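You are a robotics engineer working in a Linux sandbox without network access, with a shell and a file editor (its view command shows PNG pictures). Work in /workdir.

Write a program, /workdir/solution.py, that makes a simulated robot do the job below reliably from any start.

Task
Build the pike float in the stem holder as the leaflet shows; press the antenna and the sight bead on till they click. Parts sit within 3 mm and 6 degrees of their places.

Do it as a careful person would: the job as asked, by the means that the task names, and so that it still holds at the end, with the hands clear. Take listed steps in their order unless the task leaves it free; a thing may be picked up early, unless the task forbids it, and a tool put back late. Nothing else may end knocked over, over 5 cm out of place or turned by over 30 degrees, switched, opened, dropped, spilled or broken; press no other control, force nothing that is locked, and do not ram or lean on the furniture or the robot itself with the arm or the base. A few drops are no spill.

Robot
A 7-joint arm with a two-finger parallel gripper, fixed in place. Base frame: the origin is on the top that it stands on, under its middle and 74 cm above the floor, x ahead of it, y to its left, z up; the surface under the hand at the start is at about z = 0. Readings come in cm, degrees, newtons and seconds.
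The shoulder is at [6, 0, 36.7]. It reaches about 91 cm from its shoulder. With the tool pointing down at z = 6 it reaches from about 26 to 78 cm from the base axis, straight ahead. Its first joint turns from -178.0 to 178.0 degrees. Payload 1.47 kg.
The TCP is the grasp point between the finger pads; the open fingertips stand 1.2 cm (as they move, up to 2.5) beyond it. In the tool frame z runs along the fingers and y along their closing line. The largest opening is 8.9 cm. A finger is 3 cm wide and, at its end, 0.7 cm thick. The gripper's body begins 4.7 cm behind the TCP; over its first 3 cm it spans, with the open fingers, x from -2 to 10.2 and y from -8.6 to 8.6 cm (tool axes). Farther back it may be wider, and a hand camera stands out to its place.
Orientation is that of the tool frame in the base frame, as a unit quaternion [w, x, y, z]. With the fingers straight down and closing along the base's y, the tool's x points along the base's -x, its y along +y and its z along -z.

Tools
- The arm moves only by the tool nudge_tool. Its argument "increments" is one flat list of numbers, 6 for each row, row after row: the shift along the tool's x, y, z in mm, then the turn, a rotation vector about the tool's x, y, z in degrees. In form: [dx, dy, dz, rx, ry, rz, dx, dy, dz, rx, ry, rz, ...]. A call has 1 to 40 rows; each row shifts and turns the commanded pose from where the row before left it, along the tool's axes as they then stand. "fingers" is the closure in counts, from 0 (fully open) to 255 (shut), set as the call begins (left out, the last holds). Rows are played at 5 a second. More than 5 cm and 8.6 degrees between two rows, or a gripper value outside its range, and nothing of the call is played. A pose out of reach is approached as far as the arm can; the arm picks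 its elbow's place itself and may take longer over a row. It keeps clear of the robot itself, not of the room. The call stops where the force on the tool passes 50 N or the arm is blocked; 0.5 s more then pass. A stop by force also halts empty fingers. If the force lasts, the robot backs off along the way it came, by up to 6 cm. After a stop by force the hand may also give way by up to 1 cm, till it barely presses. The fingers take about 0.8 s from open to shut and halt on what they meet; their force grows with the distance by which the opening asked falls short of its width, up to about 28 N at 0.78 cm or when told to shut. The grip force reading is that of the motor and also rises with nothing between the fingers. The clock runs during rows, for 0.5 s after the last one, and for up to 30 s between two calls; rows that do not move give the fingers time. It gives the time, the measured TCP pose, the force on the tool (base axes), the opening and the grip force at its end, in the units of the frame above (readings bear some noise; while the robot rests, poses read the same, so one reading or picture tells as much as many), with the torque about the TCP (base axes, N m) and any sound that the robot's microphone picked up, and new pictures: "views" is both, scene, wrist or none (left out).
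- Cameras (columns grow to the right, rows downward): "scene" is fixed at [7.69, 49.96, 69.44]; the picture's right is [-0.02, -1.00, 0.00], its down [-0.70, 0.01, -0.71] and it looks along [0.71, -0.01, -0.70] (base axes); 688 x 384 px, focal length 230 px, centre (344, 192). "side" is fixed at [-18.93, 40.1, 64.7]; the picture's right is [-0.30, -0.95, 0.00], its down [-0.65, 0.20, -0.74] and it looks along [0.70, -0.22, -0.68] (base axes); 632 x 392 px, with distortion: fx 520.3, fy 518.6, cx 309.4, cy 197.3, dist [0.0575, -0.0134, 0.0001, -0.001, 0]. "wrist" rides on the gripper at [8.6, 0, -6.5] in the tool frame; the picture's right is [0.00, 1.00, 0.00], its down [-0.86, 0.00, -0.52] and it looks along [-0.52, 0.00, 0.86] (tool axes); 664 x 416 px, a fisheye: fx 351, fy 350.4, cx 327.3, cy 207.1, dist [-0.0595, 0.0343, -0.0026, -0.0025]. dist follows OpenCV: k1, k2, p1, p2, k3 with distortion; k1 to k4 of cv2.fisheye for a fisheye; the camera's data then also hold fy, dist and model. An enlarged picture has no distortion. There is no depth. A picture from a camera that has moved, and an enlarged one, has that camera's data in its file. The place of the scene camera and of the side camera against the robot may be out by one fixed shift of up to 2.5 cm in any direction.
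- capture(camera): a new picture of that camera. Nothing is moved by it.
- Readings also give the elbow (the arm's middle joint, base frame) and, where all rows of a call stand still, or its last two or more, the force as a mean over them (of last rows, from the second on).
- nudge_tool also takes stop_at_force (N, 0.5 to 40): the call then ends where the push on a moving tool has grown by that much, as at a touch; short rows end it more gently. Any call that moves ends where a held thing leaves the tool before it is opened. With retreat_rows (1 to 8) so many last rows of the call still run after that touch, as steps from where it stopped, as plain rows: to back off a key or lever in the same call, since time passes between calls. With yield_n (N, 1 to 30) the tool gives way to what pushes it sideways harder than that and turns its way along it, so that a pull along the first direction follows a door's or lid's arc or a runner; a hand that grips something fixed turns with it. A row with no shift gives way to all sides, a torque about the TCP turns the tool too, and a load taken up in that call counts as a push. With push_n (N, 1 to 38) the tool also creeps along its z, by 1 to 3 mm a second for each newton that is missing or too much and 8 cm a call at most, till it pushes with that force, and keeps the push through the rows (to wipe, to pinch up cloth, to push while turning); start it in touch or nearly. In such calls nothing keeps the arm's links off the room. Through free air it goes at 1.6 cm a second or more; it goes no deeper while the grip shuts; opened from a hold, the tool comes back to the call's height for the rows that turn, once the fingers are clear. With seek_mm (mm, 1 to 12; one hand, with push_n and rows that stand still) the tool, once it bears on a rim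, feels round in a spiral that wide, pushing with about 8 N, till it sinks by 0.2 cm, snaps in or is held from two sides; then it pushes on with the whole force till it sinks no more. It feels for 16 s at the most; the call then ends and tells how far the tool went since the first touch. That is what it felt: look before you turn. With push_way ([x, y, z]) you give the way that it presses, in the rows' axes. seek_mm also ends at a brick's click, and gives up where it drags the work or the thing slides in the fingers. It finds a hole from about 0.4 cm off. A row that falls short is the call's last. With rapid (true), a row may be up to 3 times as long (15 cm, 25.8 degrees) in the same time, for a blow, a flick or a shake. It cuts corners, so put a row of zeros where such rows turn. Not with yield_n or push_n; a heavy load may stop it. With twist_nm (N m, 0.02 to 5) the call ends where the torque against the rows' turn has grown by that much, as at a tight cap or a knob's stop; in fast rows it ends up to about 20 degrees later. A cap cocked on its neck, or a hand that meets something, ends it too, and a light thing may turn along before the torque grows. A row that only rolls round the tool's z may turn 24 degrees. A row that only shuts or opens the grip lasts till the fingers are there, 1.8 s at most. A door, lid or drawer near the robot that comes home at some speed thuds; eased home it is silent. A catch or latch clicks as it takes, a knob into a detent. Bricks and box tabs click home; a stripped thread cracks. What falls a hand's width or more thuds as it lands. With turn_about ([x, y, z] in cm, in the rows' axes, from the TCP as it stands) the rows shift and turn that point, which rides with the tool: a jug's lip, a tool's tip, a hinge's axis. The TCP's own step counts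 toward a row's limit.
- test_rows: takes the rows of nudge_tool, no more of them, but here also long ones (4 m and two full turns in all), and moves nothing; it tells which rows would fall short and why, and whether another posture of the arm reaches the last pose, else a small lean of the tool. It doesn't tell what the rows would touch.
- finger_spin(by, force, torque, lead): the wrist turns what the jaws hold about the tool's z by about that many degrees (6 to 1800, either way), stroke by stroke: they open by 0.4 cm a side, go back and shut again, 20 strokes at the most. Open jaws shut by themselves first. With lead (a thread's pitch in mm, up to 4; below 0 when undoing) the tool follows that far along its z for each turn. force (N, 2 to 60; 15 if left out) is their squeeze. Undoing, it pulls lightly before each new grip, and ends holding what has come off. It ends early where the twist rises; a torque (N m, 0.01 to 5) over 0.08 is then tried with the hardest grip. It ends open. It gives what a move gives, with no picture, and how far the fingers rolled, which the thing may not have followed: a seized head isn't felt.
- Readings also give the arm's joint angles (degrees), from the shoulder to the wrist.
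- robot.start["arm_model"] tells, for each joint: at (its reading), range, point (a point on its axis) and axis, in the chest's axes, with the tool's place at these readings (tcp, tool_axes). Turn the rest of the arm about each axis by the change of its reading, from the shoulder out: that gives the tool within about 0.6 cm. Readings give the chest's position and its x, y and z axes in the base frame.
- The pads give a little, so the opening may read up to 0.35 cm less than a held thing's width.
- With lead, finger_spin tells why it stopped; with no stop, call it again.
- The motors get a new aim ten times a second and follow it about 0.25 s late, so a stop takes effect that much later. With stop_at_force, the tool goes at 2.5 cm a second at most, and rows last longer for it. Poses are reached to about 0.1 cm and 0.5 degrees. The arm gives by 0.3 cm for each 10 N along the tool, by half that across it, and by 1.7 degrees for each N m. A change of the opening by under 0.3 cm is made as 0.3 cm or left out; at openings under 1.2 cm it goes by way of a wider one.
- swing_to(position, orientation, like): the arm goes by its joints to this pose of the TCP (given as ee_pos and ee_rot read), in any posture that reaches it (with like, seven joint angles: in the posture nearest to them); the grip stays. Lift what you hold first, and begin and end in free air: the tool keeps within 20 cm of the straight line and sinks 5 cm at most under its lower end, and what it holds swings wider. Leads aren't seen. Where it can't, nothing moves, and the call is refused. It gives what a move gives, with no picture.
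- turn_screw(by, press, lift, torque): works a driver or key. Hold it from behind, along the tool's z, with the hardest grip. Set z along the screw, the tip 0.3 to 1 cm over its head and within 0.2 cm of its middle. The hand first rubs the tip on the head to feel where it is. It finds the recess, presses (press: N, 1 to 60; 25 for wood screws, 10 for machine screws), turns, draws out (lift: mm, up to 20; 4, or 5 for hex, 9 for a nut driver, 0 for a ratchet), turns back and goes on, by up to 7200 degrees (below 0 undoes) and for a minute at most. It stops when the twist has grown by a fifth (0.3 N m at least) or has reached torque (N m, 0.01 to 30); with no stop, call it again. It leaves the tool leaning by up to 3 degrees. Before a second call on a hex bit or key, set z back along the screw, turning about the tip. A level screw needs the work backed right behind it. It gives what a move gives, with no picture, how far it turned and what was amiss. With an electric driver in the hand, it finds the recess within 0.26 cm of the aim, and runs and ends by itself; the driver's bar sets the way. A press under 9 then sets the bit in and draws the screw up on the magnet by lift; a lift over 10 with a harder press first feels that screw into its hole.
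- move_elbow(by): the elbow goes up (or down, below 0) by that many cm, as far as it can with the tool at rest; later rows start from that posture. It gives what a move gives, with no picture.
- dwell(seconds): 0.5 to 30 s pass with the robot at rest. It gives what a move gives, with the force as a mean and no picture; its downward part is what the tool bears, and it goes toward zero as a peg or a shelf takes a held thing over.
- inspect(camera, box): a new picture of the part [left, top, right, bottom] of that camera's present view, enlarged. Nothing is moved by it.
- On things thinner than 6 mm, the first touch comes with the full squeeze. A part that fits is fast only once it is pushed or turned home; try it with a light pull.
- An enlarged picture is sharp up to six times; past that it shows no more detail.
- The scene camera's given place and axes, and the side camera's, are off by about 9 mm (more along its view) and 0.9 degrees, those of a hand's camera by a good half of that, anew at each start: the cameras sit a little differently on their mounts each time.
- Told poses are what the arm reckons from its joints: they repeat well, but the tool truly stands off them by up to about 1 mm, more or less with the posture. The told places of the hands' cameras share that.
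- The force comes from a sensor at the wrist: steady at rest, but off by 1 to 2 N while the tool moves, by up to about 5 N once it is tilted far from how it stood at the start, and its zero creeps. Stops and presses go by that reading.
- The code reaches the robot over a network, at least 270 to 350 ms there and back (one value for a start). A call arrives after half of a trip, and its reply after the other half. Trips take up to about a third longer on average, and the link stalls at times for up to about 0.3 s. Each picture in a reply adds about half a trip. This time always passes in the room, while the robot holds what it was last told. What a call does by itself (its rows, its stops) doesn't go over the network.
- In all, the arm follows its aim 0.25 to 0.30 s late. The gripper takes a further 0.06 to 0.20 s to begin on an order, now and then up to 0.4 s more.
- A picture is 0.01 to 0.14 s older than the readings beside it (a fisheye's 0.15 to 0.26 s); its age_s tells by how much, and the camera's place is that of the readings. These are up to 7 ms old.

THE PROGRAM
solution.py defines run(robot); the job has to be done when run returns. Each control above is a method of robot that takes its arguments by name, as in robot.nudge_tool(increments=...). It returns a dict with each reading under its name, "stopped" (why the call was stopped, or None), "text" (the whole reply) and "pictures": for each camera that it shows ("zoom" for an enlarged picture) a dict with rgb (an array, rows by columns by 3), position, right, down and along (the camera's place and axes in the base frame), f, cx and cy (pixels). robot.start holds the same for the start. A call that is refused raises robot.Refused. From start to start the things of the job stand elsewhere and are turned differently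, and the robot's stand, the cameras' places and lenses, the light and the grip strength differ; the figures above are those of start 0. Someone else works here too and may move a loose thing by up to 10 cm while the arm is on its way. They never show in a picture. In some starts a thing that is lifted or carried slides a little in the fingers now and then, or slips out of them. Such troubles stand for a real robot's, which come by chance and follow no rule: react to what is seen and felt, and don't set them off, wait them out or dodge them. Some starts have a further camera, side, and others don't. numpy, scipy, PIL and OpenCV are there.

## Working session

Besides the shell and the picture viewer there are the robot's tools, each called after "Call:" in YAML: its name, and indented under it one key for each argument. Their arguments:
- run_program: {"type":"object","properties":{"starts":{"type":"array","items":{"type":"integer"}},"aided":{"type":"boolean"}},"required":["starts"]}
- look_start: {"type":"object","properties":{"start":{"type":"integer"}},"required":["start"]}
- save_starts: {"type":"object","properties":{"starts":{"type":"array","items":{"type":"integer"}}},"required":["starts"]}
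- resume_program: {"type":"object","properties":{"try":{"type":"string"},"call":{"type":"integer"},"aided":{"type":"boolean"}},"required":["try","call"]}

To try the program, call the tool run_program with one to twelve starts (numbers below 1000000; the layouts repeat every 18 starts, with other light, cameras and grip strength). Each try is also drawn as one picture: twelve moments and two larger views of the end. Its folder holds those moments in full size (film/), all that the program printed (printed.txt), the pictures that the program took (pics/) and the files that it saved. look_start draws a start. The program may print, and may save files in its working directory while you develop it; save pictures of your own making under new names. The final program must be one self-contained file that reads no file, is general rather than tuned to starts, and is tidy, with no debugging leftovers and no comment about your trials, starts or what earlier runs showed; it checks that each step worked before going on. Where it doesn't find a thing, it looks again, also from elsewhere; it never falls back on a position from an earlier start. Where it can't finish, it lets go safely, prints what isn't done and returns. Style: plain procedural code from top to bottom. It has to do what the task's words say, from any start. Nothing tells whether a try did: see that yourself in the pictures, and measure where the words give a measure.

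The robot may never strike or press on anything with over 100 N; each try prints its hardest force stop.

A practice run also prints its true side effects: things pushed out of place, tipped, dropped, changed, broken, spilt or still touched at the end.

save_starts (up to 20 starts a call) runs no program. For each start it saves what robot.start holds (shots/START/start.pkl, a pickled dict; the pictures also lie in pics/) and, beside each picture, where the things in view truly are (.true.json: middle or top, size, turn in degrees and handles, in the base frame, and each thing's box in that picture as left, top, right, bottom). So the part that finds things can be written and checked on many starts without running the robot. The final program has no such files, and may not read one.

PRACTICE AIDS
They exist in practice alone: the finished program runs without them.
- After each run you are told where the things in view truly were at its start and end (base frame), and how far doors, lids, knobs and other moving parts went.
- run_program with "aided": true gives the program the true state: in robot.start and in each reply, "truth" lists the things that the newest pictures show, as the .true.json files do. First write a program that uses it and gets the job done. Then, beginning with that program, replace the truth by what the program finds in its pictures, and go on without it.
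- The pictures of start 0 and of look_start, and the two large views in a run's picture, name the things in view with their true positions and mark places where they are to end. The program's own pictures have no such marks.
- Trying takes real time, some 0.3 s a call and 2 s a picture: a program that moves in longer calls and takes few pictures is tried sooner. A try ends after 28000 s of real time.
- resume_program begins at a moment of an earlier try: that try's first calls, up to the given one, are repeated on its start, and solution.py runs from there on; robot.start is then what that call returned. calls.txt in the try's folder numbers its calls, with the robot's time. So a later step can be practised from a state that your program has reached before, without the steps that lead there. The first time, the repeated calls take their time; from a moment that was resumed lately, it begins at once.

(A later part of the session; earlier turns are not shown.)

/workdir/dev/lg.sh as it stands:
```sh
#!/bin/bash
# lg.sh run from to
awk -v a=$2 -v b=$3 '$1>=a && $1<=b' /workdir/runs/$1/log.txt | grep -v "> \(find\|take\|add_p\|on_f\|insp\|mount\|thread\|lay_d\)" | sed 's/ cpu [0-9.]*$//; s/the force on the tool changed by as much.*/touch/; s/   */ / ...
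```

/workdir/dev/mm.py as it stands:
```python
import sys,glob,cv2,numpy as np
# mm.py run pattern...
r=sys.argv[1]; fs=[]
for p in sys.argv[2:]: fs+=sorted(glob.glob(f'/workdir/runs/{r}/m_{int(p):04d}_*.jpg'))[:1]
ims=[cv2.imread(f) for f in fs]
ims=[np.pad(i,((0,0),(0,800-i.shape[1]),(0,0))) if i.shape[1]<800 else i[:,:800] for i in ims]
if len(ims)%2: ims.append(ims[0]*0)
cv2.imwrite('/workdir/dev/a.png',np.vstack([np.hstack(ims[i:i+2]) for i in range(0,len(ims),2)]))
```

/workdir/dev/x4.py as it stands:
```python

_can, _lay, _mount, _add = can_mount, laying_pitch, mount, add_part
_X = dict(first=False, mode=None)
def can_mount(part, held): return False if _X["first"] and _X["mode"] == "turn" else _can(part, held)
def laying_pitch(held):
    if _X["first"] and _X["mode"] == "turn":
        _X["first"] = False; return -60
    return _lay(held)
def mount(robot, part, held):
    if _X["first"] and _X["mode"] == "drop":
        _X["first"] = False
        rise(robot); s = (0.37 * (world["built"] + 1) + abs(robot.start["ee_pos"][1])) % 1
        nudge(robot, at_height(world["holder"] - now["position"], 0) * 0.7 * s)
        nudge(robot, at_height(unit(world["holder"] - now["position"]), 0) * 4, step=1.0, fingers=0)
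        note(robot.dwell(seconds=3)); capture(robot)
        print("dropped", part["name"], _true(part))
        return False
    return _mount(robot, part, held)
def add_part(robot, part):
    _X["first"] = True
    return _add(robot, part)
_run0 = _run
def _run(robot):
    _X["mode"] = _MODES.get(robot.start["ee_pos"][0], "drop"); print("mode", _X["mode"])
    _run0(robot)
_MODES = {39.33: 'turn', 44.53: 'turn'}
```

View /workdir/dev/a.png

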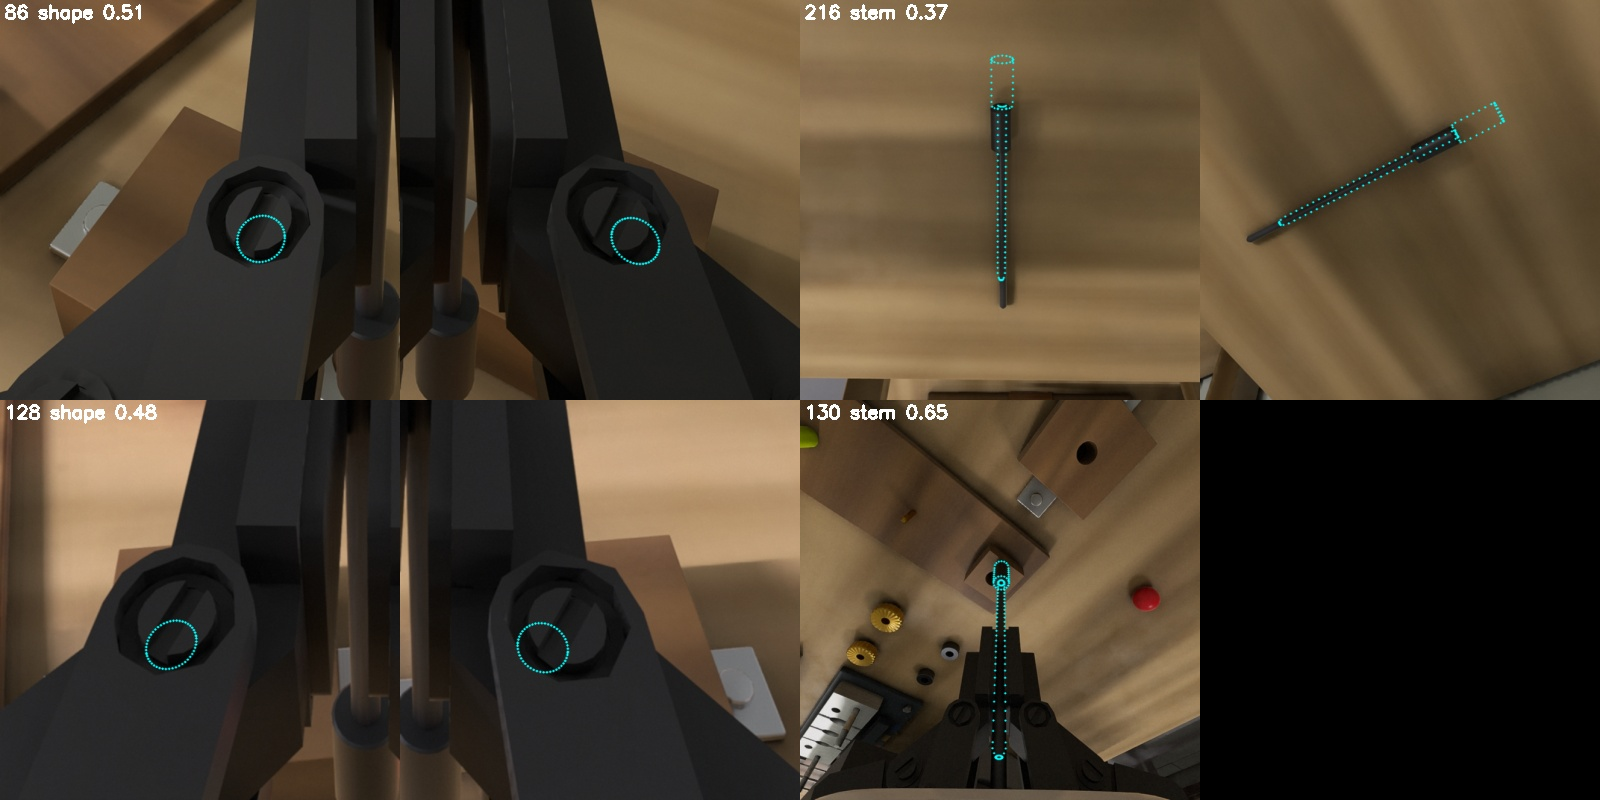

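```bash
cd /workdir/dev; ./lg.sh 022_start6 138 148 150 | grep -v match; echo; ./lg.sh 022_start7 170 215 170 | grep "STOP\|< take\|< mount\|< find\|< plan_g\|REF"; ./lg.sh 022_start7 600 1030 200 | grep "STOP\|< take\|< mount\|< find\|< plan_g\|REF\|< lay" | cut -c1-190 | head -40
```

```text
 138 275.8 < inspect_held ([-0.27 -0. 4.85], [-0. -0. -1.]) TRUE [42.4, 24.0, 16.6] tilt 0
 138 275.8 inhand err [ 0.76 0.04 -1.4 ] tilt 0 est 0
 139 280.2 - nudge [46.82, 21.8, 20.1] F [-0.9, -0.4, -0.2] op 0.49 
 140 282.5 - nudge [46.65, 21.89, 16.98] F [-0.6, -0.1, -0.4] op 0.49 
 141 283.6 - nudge [46.8, 21.89, 15.9] F [-0.6, 0.2, 0.2] op 0.49 
 142 284.6 - nudge [46.79, 21.89, 15.92] F [-0.6, 0.0, 0.1] op 0.49 
 143 287.8 - nudge [46.72, 21.85, 14.78] F [-0.5, 0.0, 0.2] op 0.49 
 143 287.8 < thread True TRUE [47.1, 22.1, 11.4] tilt 0
 144 290.3 - nudge [46.79, 21.88, 14.04] F [-0.4, -0.4, 0.3] op 0.49 STOP stopped in row 9: touch
 145 292.0 - nudge [46.8, 21.89, 14.03] F [-0.6, -0.3, 0.0] op 1.67 
 146 294.2 - nudge [46.71, 21.83, 16.99] F [-0.5, -0.1, -0.3] op 1.67 
 147 295.9 - nudge [46.64, 21.81, 29.06] F [-1.1, 0.0, -0.1] op 1.67 
 148 297.7 - nudge [46.65, 21.82, 29.03] F [-1.0, -0.1, 0.0] op 8.88 
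 148 297.7 < mount True TRUE [40.3, 18.3, 2.2] tilt 106

 178 389.9 < take ([-0.05 0. 2.18], [ 0. -0. -1.]) TRUE [43.2, 12.6, 4.5] tilt 0
 181 396.4 - nudge [46.13, 21.75, 26.85] F [-0.3, 0.0, 0.6] op 0.0 STOP stopped in row 5: the held thing left the tool; the commanded pose is now the measured one ['heard
 181 396.4 < mount False TRUE [46.0, 21.7, 0.5] tilt 0
 206 451.1 < find ([45.98 21.69 0.47], [-0. 0. 1.]) TRUE [46.0, 21.7, 0.5] tilt 0
 206 451.1 < plan_grasp small steel ring (24.55, [45.98 21.69 2.72], R(yaw -269 pitch -0.0), 2.87, ([0. 0. 2.25], [-0. 0. -1.]), True) TRUE [46.0, 21.7, 0.5] tilt 0
 211 470.8 - nudge [46.05, 21.73, 7.6] F [0.0, -0.3, 1.8] op 2.88 STOP stopped in row 7: touch
 215 477.6 < take None TRUE [46.0, 21.7, 0.5] tilt 0
 612 1350.6 - nudge [46.68, 25.64, 17.35] F [-0.1, 0.5, 3.2] op 4.31 STOP stopped in row 5: touch
 615 1355.5 - nudge [46.77, 25.36, 16.62] F [-0.3, -1.6, 2.4] op 4.31 STOP stopped in row 10: touch
 620 1361.5 - nudge [46.75, 25.78, 17.3] F [-0.5, -0.5, 1.6] op 4.31 STOP stopped in row 5: touch
 623 1365.6 - nudge [46.59, 25.73, 17.22] F [-0.4, -0.2, 2.3] op 4.31 STOP stopped in row 6: touch
 626 1370.6 - nudge [46.5, 25.49, 16.64] F [-0.6, -1.4, 2.8] op 4.31 STOP stopped in row 10: touch
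 632 1379.0 - nudge [46.47, 25.33, 16.47] F [-0.5, -1.5, 1.7] op 4.31 STOP stopped in row 11: touch
 633 1382.4 - nudge [46.26, 25.33, 14.74] F [-2.3, -1.6, 1.4] op 4.31 STOP stopped in row 13: touch
 637 1389.4 < mount True TRUE [56.4, 15.4, 1.5] tilt 180
 666 1444.5 < find ([56.31 15.42 1.48], [ 0. -0. -1.]) TRUE [56.4, 15.4, 1.5] tilt 180
 666 1444.5 < plan_grasp orange crown (11.20, [56.76 15.92 3.25], R(yaw -132 pitch 34.0), 5.99, ([0.44 0. 1.85], [0.56 0. 0.83]), False) TRUE [56.4, 15.4, 1.5] tilt 180
 675 1472.0 < take ([ 0.53 -0. 1.88], [0.56 0. 0.83]) TRUE [56.3, 15.4, 5.4] tilt 180
 689 1507.0 < lay_down None TRUE [27.0, 26.0, 1.5] tilt 0
 696 1517.7 < find None TRUE [27.0, 26.0, 1.5] tilt 0
 724 1577.7 < find ([26.93 25.99 1.54], [-0. -0. 1.]) TRUE [27.0, 26.0, 1.5] tilt 0
 724 1577.7 < plan_grasp orange crown (20.00, [26.93 25.99 2.56], R(yaw -218 pitch -0.0), 5.29, ([-0. 0. 1.02], [-0. 0. -1.]), True) TRUE [27.0, 26.0, 1.5] tilt 0
 731 1599.8 - nudge [26.98, 25.98, 3.23] F [-0.5, 0.6, 1.3] op 5.29 STOP stopped in row 5: touch
 735 1606.8 < take None TRUE [27.0, 26.0, 1.5] tilt 0
 757 1646.8 < find ([26.93 26.01 1.5 ], [-0. -0. 1.]) TRUE [27.0, 26.0, 1.5] tilt 0
 757 1646.8 < plan_grasp orange crown (20.89, [26.82 26.13 2.82], R(yaw -45 pitch -12.0), 5.29, ([-0.44 -0. 1.26], [ 0.21 -0. -0.98]), True) TRUE [27.0, 26.0, 1.5] tilt 0
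 763 1669.6 - nudge [26.95, 26.05, 3.47] F [-0.1, 0.4, 1.7] op 5.29 STOP stopped in row 5: touch
 767 1676.6 < take None TRUE [27.0, 26.0, 1.5] tilt 0
 789 1721.9 < find ([26.92 26. 1.52], [-0. -0. 1.]) TRUE [27.0, 26.0, 1.5] tilt 0
 789 1721.9 < plan_grasp orange crown (13.69, [26.78 26.09 2.82], R(yaw -214 pitch 12.0), 5.29, ([0.44 0. 1.24], [-0.21 0. -0.98]), False) TRUE [27.0, 26.0, 1.5] tilt 0
 800 1746.6 - nudge [26.92, 26.06, 3.35] F [0.1, 1.0, 1.3] op 5.29 STOP stopped in row 5: touch
 804 1753.8 < take None TRUE [27.0, 26.0, 1.5] tilt 0
 826 1795.0 < find ([26.95 26.01 1.54], [-0. -0. 1.]) TRUE [27.0, 26.0, 1.5] tilt 0
 826 1795.0 < plan_grasp orange crown (23.76, [27.29 25.83 2.99], R(yaw -28 pitch -36.0), 5.29, ([-0.54 -0. 1.4 ], [ 0.59 -0. -0.81]), True) TRUE [27.0, 26.0, 1.5] tilt 0
 833 1819.9 - nudge [27.47, 25.69, 3.27] F [0.2, 1.0, 0.7] op 5.29 STOP stopped in row 6: touch
 837 1827.1 < take None TRUE [27.0, 26.0, 1.5] tilt 0
 859 1872.0 < find ([26.91 26.02 1.55], [ 0. -0. 1.]) TRUE [27.0, 26.0, 1.5] tilt 0
 859 1872.0 < plan_grasp orange crown (18.11, [26.76 26.11 2.82], R(yaw -31 pitch -12.0), 5.29, ([-0.44 -0. 1.21], [ 0.21 -0. -0.98]), False) TRUE [27.0, 26.0, 1.5] tilt 0
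 870 1899.7 - nudge [26.89, 26.04, 3.31] F [0.4, 0.4, 3.7] op 5.29 STOP stopped in row 6: touch
 874 1906.7 < take None TRUE [27.0, 26.0, 1.5] tilt 0
 896 1951.7 < find ([26.92 26. 1.54], [-0. -0. 1.]) TRUE [27.0, 26.0, 1.5] tilt 0
 896 1951.7 < plan_grasp orange crown (23.69, [27. 26.07 2.96], R(yaw -138 pitch -24.0), 5.99, ([-0.68 0. 1.25], [ 0.41 0. -0.91]), True) TRUE [27.0, 26.0, 1.5] tilt 0
 905 1977.2 - nudge [26.86, 26.01, 3.29] F [0.4, 0.5, 1.4] op 5.99 STOP stopped in row 8: touch
 909 1984.6 < take None TRUE [27.0, 26.0, 1.5] tilt 0
 932 2028.7 < find ([26.92 26. 1.52], [-0. -0. 1.]) TRUE [27.0, 26.0, 1.5] tilt 0
 932 2028.7 < plan_grasp orange crown (18.62, [26.78 26.09 2.82], R(yaw -212 pitch 12.0), 5.29, ([0.44 0. 1.23], [-0.21 0. -0.98]), False) TRUE [27.0, 26.0, 1.5] tilt 0
 940 2050.8 - nudge [26.86, 25.94, 3.33] F [0.1, 1.2, 1.6] op 5.29 STOP stopped in row 6: touch
```

```bash
cd /workdir/dev; ./lg.sh 022_start7 560 612 200 | grep "STOP\|<" | grep -v "< match shape" | cut -c1-190 | head -16; ./lg.sh 022_start7 676 696 200 | cut -c1-170 | head -24; python3 mm.py 022_start7 $(grep "< match orange" ../runs/022_start7/log.txt | awk '$1>560 && $1<730 {print $1}' | uniq | tr '\n' ' ' | cut -d' ' -f2-9)
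```

```text
 575 1256.9 < match orange crown ([63.06 -7.26 2.12], [-0.75 0.64 -0.17], 0.65) TRUE [60.8, -8.1, 2.2] tilt 104
 575 1256.9 < match white collar ([44.57 39.5 0.63], [ 0. -0. 1.], 0.94) TRUE [44.7, 39.5, 0.5] tilt 0
 575 1256.9 < match lime antenna ([33.46 33.18 3.49], [-0. 0. 1.], 0.87) TRUE [33.6, 33.1, 3.8] tilt 0
 575 1256.9 < match red sight bead ([58.58 29.12 0.76], [0. 0. 1.], 0.90) TRUE [58.7, 29.1, 1.0] tilt 0
 575 1256.9 < map_bench (view, view, view, view, view, view) None 
 575 1256.9 < survey_again None TRUE [60.8, -8.1, 2.2] tilt 104
 581 1279.6 < match orange crown ([63.32 -7.09 2.12], [-0.48 0.85 -0.2 ], 0.69) TRUE [60.8, -8.1, 2.2] tilt 104
 581 1279.6 < find ([63.32 -7.09 2.12], [-0.48 0.85 -0.2 ]) TRUE [60.8, -8.1, 2.2] tilt 104
 581 1279.6 < plan_grasp orange crown (45.43, [63.37 -7.19 3.27], R(yaw -60 pitch 34.0), 5.29, ([0.73 0. 0.89], [ 0.92 0. -0.38]), True) TRUE [60.8, -8.1, 2.2] tilt 104
 585 1297.9 < match orange crown ([63.33 -6.95 2.12], [-0.48 0.85 -0.2 ], 0.51) TRUE [60.8, -8.1, 2.2] tilt 104
 594 1311.5 < match orange crown ([63.31 -6.79 2.12], [-0.48 0.85 -0.2 ], 0.25) TRUE [63.8, -7.7, 1.5] tilt 180
 595 1314.6 < take ([ 0.74 -0. 0.89], [ 0.92 0. -0.38]) TRUE [63.8, -7.7, 5.5] tilt 180
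 595 1314.6 < plan_mount orange crown R(yaw -87 pitch -67.6) TRUE [63.8, -7.7, 5.5] tilt 180
 603 1334.7 < match orange crown ([42.9 19.11 16.46], [ 0. -0. 1.], 0.32) TRUE [42.8, 19.7, 15.7] tilt 78
 603 1334.7 < match orange crown ([42.91 19.16 16.41], [-0. 0.04 1. ], 0.35) TRUE [42.8, 19.7, 15.7] tilt 78
 603 1334.7 < inspect_held ([ 0.74 -0. 0.89], [ 0.92 0. -0.38]) TRUE [42.8, 19.7, 15.7] tilt 78
 676 1474.5 - nudge [56.69, 15.85, 29.05] F [-0.6, 1.1, 0.8] op 4.56 
 677 1477.8 - swing [36.88, 16.15, 28.98] F [-0.7, 1.0, 0.8] op 4.56 
 678 1480.6 - nudge [36.95, 16.13, 28.97] F [-0.4, 1.5, 0.7] op 4.56 
 679 1490.3 - nudge [36.88, 16.07, 7.27] F [-0.6, 1.7, 0.6] op 4.56 
 680 1491.3 - nudge [36.92, 16.15, 7.28] F [-0.5, 1.6, 0.6] op 4.56 
 681 1492.4 - nudge [36.85, 16.21, 7.26] F [-0.5, 1.5, 0.6] op 4.56 
 682 1493.5 - nudge [36.77, 16.13, 7.29] F [-0.4, 1.6, 0.7] op 4.56 
 683 1494.5 - nudge [36.87, 16.08, 7.29] F [-0.4, 1.6, 0.7] op 4.56 
 684 1495.6 - nudge [36.88, 16.24, 7.25] F [-0.3, 1.5, 0.7] op 4.56 
 685 1499.2 - nudge [36.94, 16.19, 5.85] F [-0.4, 1.6, 0.8] op 4.56 
 686 1500.7 - nudge [36.94, 16.19, 5.86] F [-0.5, 1.6, 0.8] op 5.71 
 687 1502.7 - nudge [39.15, 14.88, 7.31] F [-0.5, 1.6, 0.7] op 5.71 
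 688 1505.6 - nudge [39.28, 14.97, 29.05] F [-0.4, 1.6, 0.8] op 5.71 
 689 1507.0 - nudge [39.28, 14.96, 29.03] F [-0.4, 1.5, 0.8] op 8.88 
 689 1507.0 < lay_down None TRUE [27.0, 26.0, 1.5] tilt 0
 690 1510.2 - nudge [39.18, 14.96, 29.03] F [-0.9, 0.8, 1.3] op 8.88 
 691 1514.6 - swing [43.91, 12.14, 29.02] F [-0.7, 0.7, 1.0] op 8.88 
 694 1517.7 - swing [43.86, 22.16, 29.0] F [-0.7, 0.6, 1.0] op 8.88 
 696 1517.7 < match orange crown ([35.66 17.17 3.06], [ 0.93 0.07 -0.36], 0.00) TRUE [27.0, 26.0, 1.5] tilt 0
 696 1517.7 < find None TRUE [27.0, 26.0, 1.5] tilt 0
```

View /workdir/dev/a.png

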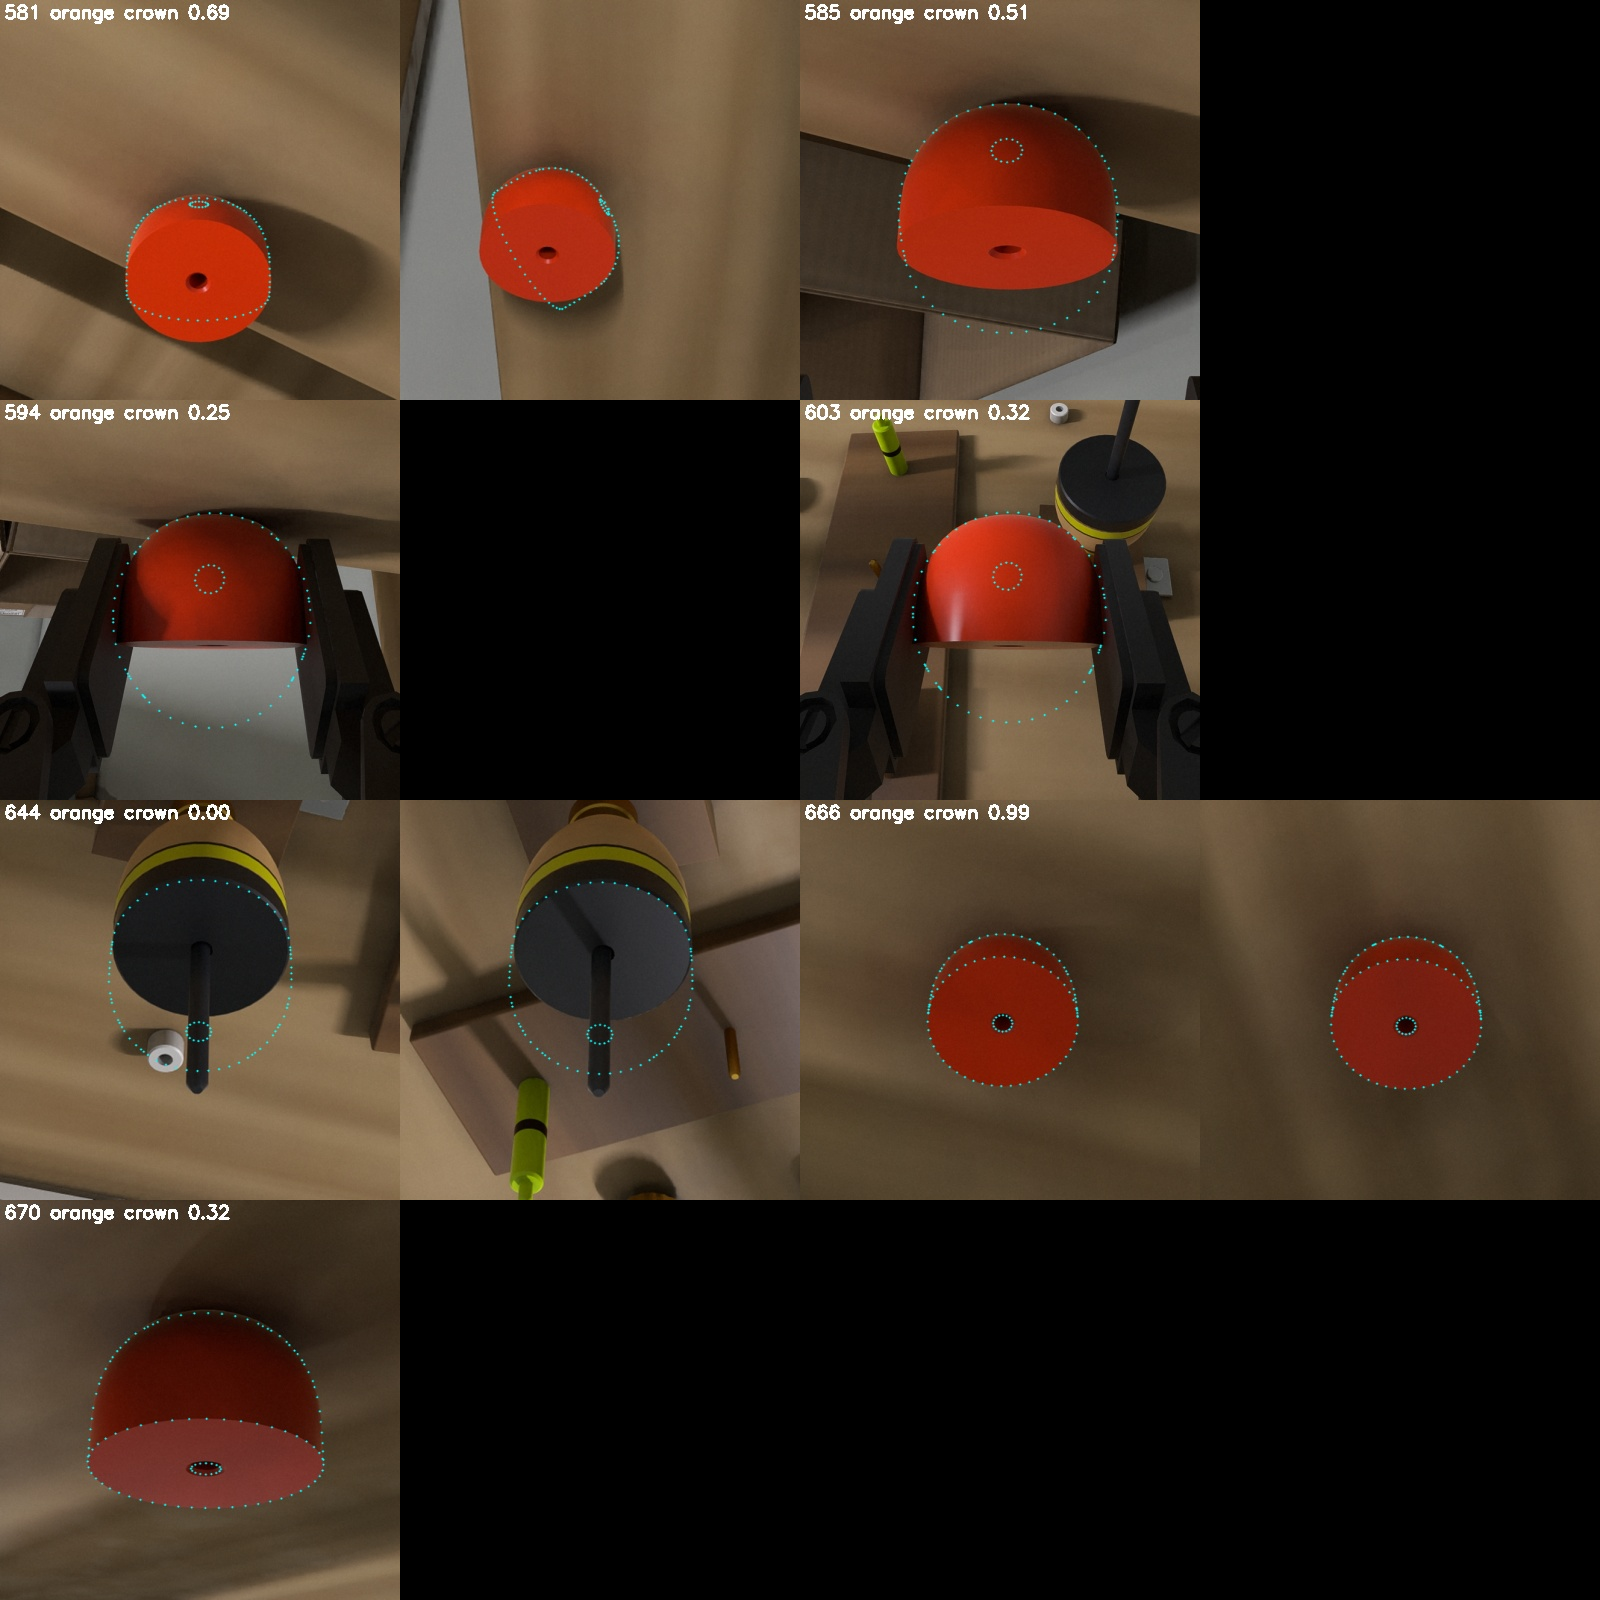

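```bash
cd /workdir/dev; ls; wc -l p?_*.py hook.py x4.py; cat mk.sh mkx.sh; cat p1_head.py p2_move.py
```

```text
a.png
a21.png
a22.png
b.png
bak1
bak2
collect.py
collect_full.py
core.py
data.py
holders.py
hook.py
leaf.png
lg.sh
lib0.py
m_antennal.png
m_bandb.png
m_beadr.png
m_bellyb.png
m_collarw.png
m_crowno.png
m_ringl.png
m_rings.png
m_stemf.png
mk.sh
mkx.sh
mm.py
ms.py
o0.txt
o1.txt
o2.txt
off.py
p1_head.py
p2_move.py
p3_see.py
p4_survey.py
p5_room.py
p6_job.py
rv.py
sheet_scene0.png
sheet_scene1.png
sheet_side0.png
sheet_side1.png
sheet_wrist0.png
sheet_wrist1.png
stats.py
t1.py
t10.py
t11.py
t12.py
t13.py
t14.py
t2.py
t20.py
t21.py
t22.py
t23.py
t3.py
t30.py
t31.py
t32.py
t33.py
t4.py
t5.py
t6.py
t7.py
t8.py
t9.py
x0.py
x1.py
x2.py
x3.py
x4.py
xx.py
  183 p1_head.py
  131 p2_move.py
  234 p3_see.py
  195 p4_survey.py
   90 p5_room.py
  360 p6_job.py
   87 hook.py
   26 x4.py
 1306 total
#!/bin/bash
cd /workdir/dev
cat p1_head.py p2_move.py p3_see.py p4_survey.py p5_room.py p6_job.py > ../solution.py
if [ "$1" != final ]; then cat hook.py >> ../solution.py; fi
python3 -c "import ast;ast.parse(open('/workdir/solution.py').read())" && wc -l ../solution.py
#!/bin/bash
# mkx.sh experiment.py : builds solution.py with the experiment's _run
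cd /workdir/dev
cat p1_head.py p2_move.py p3_see.py p4_survey.py p5_room.py p6_job.py hook.py $1 > ../solution.py
python3 -c "import ast;ast.parse(open('/workdir/solution.py').read())" && wc -l ../solution.py
"""Builds the pike float in the stem holder, working from the wrist camera and the force sensor.

Lengths are in cm, angles in degrees, forces in N. A part's pose is its centre and its axis;
the axis is the direction that points up in the finished float.
"""
import cv2
import numpy as np
from scipy import ndimage
from scipy.optimize import least_squares
from scipy.spatial.transform import Rotation

UP = np.array([0.0, 0.0, 1.0])
FULL_OPENING = 8.88
TRAVEL_HEIGHT = 29.0
WORK_RADIUS = 42.0  # the hand stays this near to the holder, clear of the room's furniture
HOLDER_TOP = 3.0
BOARD_TOP = 1.0
BLOCK_TOP = 3.4  # the block on the peg board in which the stem stands at first
CELL = 0.25
MAP_CELLS = 384
LEVEL_SHIFT = [1, 1, 0.001, 0.01]  # a fit's play where the height and the axis are known
LEVELS = [0.3, 1.6, 3.6, 6.0, 9.0, 13.0]

# Ranges of log(red / green), log(blue / green) and log(brightness), each relative to the bench.
COLOURS = {
    "bench": [(-0.07, 0.07), (-0.16, 0.13), (-9, 9)],
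    "dark wood": [(0.06, 0.28), (-0.28, 0.15), (-9, 9)],
    "balsa": [(0.0, 0.11), (-0.3, -0.04), (-0.35, 9)],
    "grey": [(-0.34, -0.09), (0.16, 0.55), (-9, 9)],
    "steel": [(-0.34, -0.09), (0.16, 0.55), (-0.25, 0.2)],
    "mirror": [(-0.055, 9), (-9, 0.1), (-9, 9)],
    "white": [(-0.34, -0.09), (0.16, 0.55), (0.12, 9)],
    "shaded white": [(-0.34, -0.055), (0.09, 0.55), (-9, 9)],
    "dark": [(-0.3, 0.08), (0.02, 0.55), (-9, -0.35)],
    "brass": [(0.0, 0.4), (-9, -0.35), (-9, 9)],
    "yellow": [(-0.22, 0.02), (-9, -0.28), (-9, 9)],
    "lime": [(-9, -0.2), (-9, -0.5), (-9, 9)],
    "orange": [(0.6, 9), (-9, 0.1), (-9, 9)],
    "red": [(0.6, 9), (0.15, 9), (-9, 9)],
}


# ---------------------------------------------------------------- the parts

def turned_shape(profile, **facts):
    """A round shape. Its profile lists (radius, height, colour of the surface from there on)."""
    points = np.array([point[:2] for point in profile], float)
    paints = [point[2] for point in profile[:-1]]
    height = points[:, 1].max()
    slopes = np.diff(points, axis=0)
    slopes /= np.linalg.norm(slopes, axis=1)[:, None]
    creased = [slopes[i] @ slopes[i + 1] < 0.8 or paints[i] != paints[i + 1] for i in range(len(slopes) - 1)]
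    return dict(profile=points - [0, height / 2], slopes=slopes, paints=paints, height=height,
                radius=points[:, 0].max(), creased=[points[0, 0] > 0, *creased, points[-1, 0] > 0.01], **facts)


def ring_profile(radius, height, face, side):
    return [(0.293, 0, face), (radius - 0.06, 0, None), (radius, 0.06, side), (radius, height - 0.06, None),
            (radius - 0.06, height, face), (0.293, height, None)]


# seat: the height of the part's underside in the float; grip: the height on the part where the
# fingers take it; tilts: the angles of its axis from the vertical at which it can rest;
# press: the height on the part where the fingertips press it home, and their opening.
STEM = turned_shape(
    [(0, 0, "dark"), (0.6, 0, "dark"), (0.6, 2.7, "dark"), (0.24, 2.7, "dark"), (0.24, 14.9, "dark"),
     (0.12, 15.2, "dark"), (0, 15.2, None)],
    name="stem", colours=["dark"], seat=0.6, grip=11.2, tilts=[0, 91.6])
STEEL_RING = turned_shape(
    ring_profile(0.735, 0.9, "grey", "mirror"),
    name="small steel ring", colours=["steel"], seat=3.3, grip=0.45, tilts=[0, 90], reversible=True)
BRASS_RING = turned_shape(
    ring_profile(1.05, 0.9, "brass", "brass"),
    name="large brass ring", colours=["brass"], seat=4.2, grip=0.45, tilts=[0, 90], reversible=True)
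BELLY = turned_shape(
    [(0.4, 0, "balsa"), (0.7, 0, "balsa"), (1.24, 0.8, "balsa"), (1.69, 1.6, "balsa"), (2.05, 2.4, "balsa"),
     (2.27, 3.3, "balsa"), (2.3, 4.08, None), (2.3, 4.2, "yellow"), (2.3, 4.8, "balsa"), (0.293, 4.8, None)],
    name="balsa belly", colours=["balsa", "yellow"], seat=5.1, grip=4.2, tilts=[0, 73, 180])
BAND = turned_shape(
    ring_profile(2.3, 0.9, "grey", None),
    name="black band", colours=["grey"], seat=9.9, grip=0.45, tilts=[0], reversible=True)
CROWN = turned_shape(
    [(r, z, "orange") for r, z in [(0.293, 0), (2.3, 0), (2.3, 0.53), (2.27, 1.23), (2.18, 1.69), (2.02, 2.07),
                                   (1.81, 2.38), (1.54, 2.62), (1.21, 2.81), (0.81, 2.93), (0.293, 2.98)]],
    name="orange crown", colours=["orange"], seat=10.8, grip=0.7, tilts=[0, 105, 180])
COLLAR = turned_shape(
    ring_profile(0.7, 1.0, "shaded white", "shaded white"),
    name="white collar", colours=["white"], seat=13.8, grip=0.5, tilts=[0, 90], reversible=True)
ANTENNA = turned_shape(
    [(0.26, 0, "lime"), (0.6, 0, "lime"), (0.6, 2.18, None), (0.6, 2.66, "lime"), (0.6, 4.69, "lime"),
     (0.54, 4.75, "lime"), (0.245, 4.75, "lime"), (0.245, 5.45, "lime"), (0.165, 5.6, "lime"), (0, 5.6, None)],
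    name="lime antenna", colours=["lime"], seat=14.9, grip=3.6, tilts=[0, 90], press=(4.75, 0.8))
BEAD = turned_shape(
    [(0.26, 0.12, None), (0.38, 0, "red")]
    + [(1.145 * np.cos(a), 0.87 + 1.145 * np.sin(a), "red") for a in np.linspace(-0.863, np.pi / 2, 14)],
    name="red sight bead", colours=["red"], seat=19.7, grip=0.87, tilts=[0], press=(2.0, 0.0))
PARTS = [STEM, STEEL_RING, BRASS_RING, BELLY, BAND, CROWN, COLLAR, ANTENNA, BEAD]
SPACER = turned_shape([(0.4, 0, None), (1.0, 0, "dark"), (1.0, 1.0, "grey"), (0.4, 1.0, None)], tilts=[0])
LOOKALIKES = [STEEL_RING, COLLAR, SPACER]
HOLE = turned_shape([(0.635, 0, None), (0.635, 0.01, None)])
STEM_TIP = turned_shape([(0.24, 0, "dark"), (0.24, 0.6, "dark"), (0.12, 0.9, "dark"), (0, 0.9, None)])
STEM_TIP["creased"][0] = False

now = {}      # the latest readings
arm = {}      # the arm's joint axes
camera = {}   # the wrist camera's lens, its mount and the bench's colour in its pictures
world = {}    # the holder's place, the survey pictures, the obstacles and the parts' poses


# ---------------------------------------------------------------- geometry

def unit(vectors):
    return vectors / (np.linalg.norm(vectors, axis=-1, keepdims=True) + 1e-12)


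def turn(degrees):
    """The rotation matrix of a rotation vector."""
    return Rotation.from_rotvec(np.radians(degrees)).as_matrix()


def heading(degrees):
    angle = np.radians(degrees)
    return np.stack([np.cos(angle), np.sin(angle), np.zeros_like(angle)], -1)


def bearing(vector):
    return np.degrees(np.arctan2(vector[1], vector[0]))


def wrapped(degrees):
    return (degrees + 180) % 360 - 180


def at_height(point, height):
    return np.array([point[0], point[1], height])


def level_distance(points, point):
    return np.linalg.norm((points - point)[..., :2], axis=-1)


def tool_axes(yaw, pitch=0.0):
    """Fingers down and the camera looking towards yaw; pitch swings the fingers that way."""
    return turn([0, 0, yaw]) @ turn([0, -pitch, 0]) @ np.diag([-1.0, 1.0, -1.0])


def levelled(axes):
    """The axes with the fingers pointing down, if they are steeply pitched; else as they are."""
    return axes if axes[2, 2] < -0.8 else tool_axes(bearing(axes[:, 1]) - 90)


def leaning(tilt, yaw):
    return np.sin(np.radians(tilt)) * heading(yaw) + np.cos(np.radians(tilt)) * UP


def square_grid(half, count):
    x, y = np.meshgrid(*[np.linspace(-half, half, count)] * 2, indexing="ij")
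    return np.stack([x, y, np.zeros_like(x)], -1)


def rest_height(part, axis):
    """How high the part's centre is above what it rests on."""
    radius, height = part["profile"].T
    return np.max(radius * np.hypot(axis[0], axis[1]) - height * axis[2])


def along(part, pose, height):
    """The point of a part's axis at this height above its underside."""
    return pose[0] + pose[1] * (height - part["height"] / 2)


def seated_pose(part):
    return at_height(world["holder"], part["seat"] + part["height"] / 2), UP


def grip_width(part):
    return 2 * np.interp(part["grip"] - part["height"] / 2, *part["profile"][1:-1, ::-1].T)


def extent(part):
    return np.hypot(part["radius"], part["height"] / 2)


# ---------------------------------------------------------------- moving

def note(reply):
    w, x, y, z = reply["ee_rot"]
    now.update(position=np.array(reply["ee_pos"]), axes=Rotation.from_quat([x, y, z, w]).as_matrix(),
               opening=reply["opening"], force=np.array(reply["ft_force"]))
    if any(line.startswith("heard") and ("snap" in line or "click" in line) for line in reply["text"].split("\n")):
        now["clicked"] = True
    return not reply.get("stopped")


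def learn_arm(start):
    model, chest = start["arm_model"], np.array(start["chest position"])
    arm.update(angles=np.array(model["at"]), limits=np.array(model["range"]), axes=unit(np.array(model["axis"])),
               points=np.array(model["point"]) + chest, tcp=np.array(model["tcp"]) + chest,
               tool=Rotation.from_matrix(np.array(model["tool_axes"]).T).as_matrix())
    arm["base"] = at_height(arm["points"][0], 0)


def forward(joints):
    """The tool's position and axes, and the joints' points and axes, at these joint angles."""
    rotation, shift, points, axes = np.eye(3), np.zeros(3), [], []
    for point, axis, swivel in zip(arm["points"], arm["axes"], turn(arm["axes"] * (joints - arm["angles"])[:, None])):
        points.append(rotation @ point + shift)
        axes.append(rotation @ axis)
        rotation = rotation @ swivel
        shift = points[-1] - rotation @ point
    return rotation @ arm["tcp"] + shift, rotation @ arm["tool"], np.array(points), np.array(axes)


def posture(position, axes):
    """Joint angles that reach the pose with the elbow up, or None."""
    joints = np.array([bearing(position - arm["base"]), 10, 0, 100, 0, 70, 0])
    roll = forward(joints)[1].T @ axes
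    joints[6] = bearing([roll[0, 0] + roll[1, 1], roll[1, 0] - roll[0, 1]])
    free = [0, 1, 3, 4, 5, 6]
    for _ in range(40):
        tcp, tool, points, joint_axes = forward(joints)
        error = np.r_[position - tcp, 30 * Rotation.from_matrix(axes @ tool.T).as_rotvec()]
        if np.linalg.norm(error) < 0.02:
            joints[6] = wrapped(joints[6])
            return joints if (abs(joints - arm["limits"].mean(1)) < np.ptp(arm["limits"], axis=1) / 2 - 5).all() else None
        jacobian = np.c_[np.cross(joint_axes, tcp - points), 30 * joint_axes].T[:, free]
        step = np.linalg.solve(jacobian.T @ jacobian + np.eye(6), jacobian.T @ error)
        joints[free] += np.degrees(step) * min(1, 0.4 / abs(step).max())
    return None


def roomy(position, axes):
    """The nearest place, outwards from the base, where the elbow is not folded tight, and its posture."""
    for distance in range(0, 25, 3):
        place = position + distance * unit(at_height(position - arm["base"], 0))
        joints = posture(place, axes)
        if joints is not None and joints[3] < 152:
            return place, joints
    return position, None


def swing(robot, position, axes):
    """Travels through free air to a pose, backing off if it is stopped. Tells whether it got there.

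    The long way is made with the fingers pointing down and the elbow not folded tight.
    """
    start, _ = roomy(now["position"], levelled(now["axes"]))
    end, joints = roomy(position, levelled(axes))
    if joints is None or not adjust(robot, start, levelled(now["axes"])):
        return False
    x, y, z, w = Rotation.from_matrix(levelled(axes)).as_quat().tolist()
    try:
        arrived = note(robot.swing_to(position=end.tolist(), orientation=[w, x, y, z], like=joints.tolist()))
    except robot.Refused:
        return False
    if not arrived:
        feel(robot, 3 * unit(start - now["position"]))
    return arrived and adjust(robot, position, axes)


def adjust(robot, position, axes):
    """Goes straight to a pose unless the tool is about there already. Tells whether it is there."""
    def there():
        return np.linalg.norm(position - now["position"]) < 1 and np.trace(axes.T @ now["axes"]) > 2.998

    return there() or nudge(robot, position - now["position"], axes) and there()


def nudge(robot, shift, axes=None, step=4.0, **options):
    """Moves along a straight line, turning to the given axes. Tells whether it ran unstopped."""
    spin = np.zeros(3) if axes is None else Rotation.from_matrix(now["axes"].T @ axes).as_rotvec(degrees=True)
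    count = int(np.clip(np.ceil(max(np.linalg.norm(shift) / step, np.linalg.norm(spin) / 6)), 1, 40))
    rows = [np.r_[10 * shift @ now["axes"] @ turn(spin * i / count), spin] / count for i in range(count)]
    return note(robot.nudge_tool(increments=np.ravel(rows).tolist(), **options))


def bring(robot, point, target, tolerance=0.04):
    """Brings a point that rides with the tool to a target, correcting what the joints leave over."""
    for _ in range(5):
        miss = target - now["position"] - now["axes"] @ point
        if np.hypot(miss[0], miss[1]) < tolerance and abs(miss[2]) < 0.2 or not nudge(robot, miss):
            return


def feel(robot, shift, step=0.5):
    """Moves until the hand or its load touches something. Tells whether the way was free."""
    return nudge(robot, shift, step=step, stop_at_force=4)


def travel(robot, position, axes):
    """Goes up, across and carefully down to a pose."""
    rise(robot)
    above = at_height(position, max(position[2], TRAVEL_HEIGHT))
    return swing(robot, above, axes) and (above[2] - position[2] < 0.1 or feel(robot, position - now["position"]))


def rise(robot):
    if now["position"][2] < TRAVEL_HEIGHT - 1:
        nudge(robot, UP * (TRAVEL_HEIGHT - now["position"][2]))


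def closure(width):
    return int(np.clip(round(255 * (1 - width / FULL_OPENING)), 0, 255))


def set_fingers(robot, width):
    nudge(robot, np.zeros(3), fingers=closure(width))


def fingertip(width):
    """How far the fingertips stand beyond the TCP at this opening."""
    return np.interp(width, [0, 1.6, 3.3, 4.7, 6.8, FULL_OPENING], [2.46, 2.56, 2.52, 2.38, 1.96, 1.26])
```

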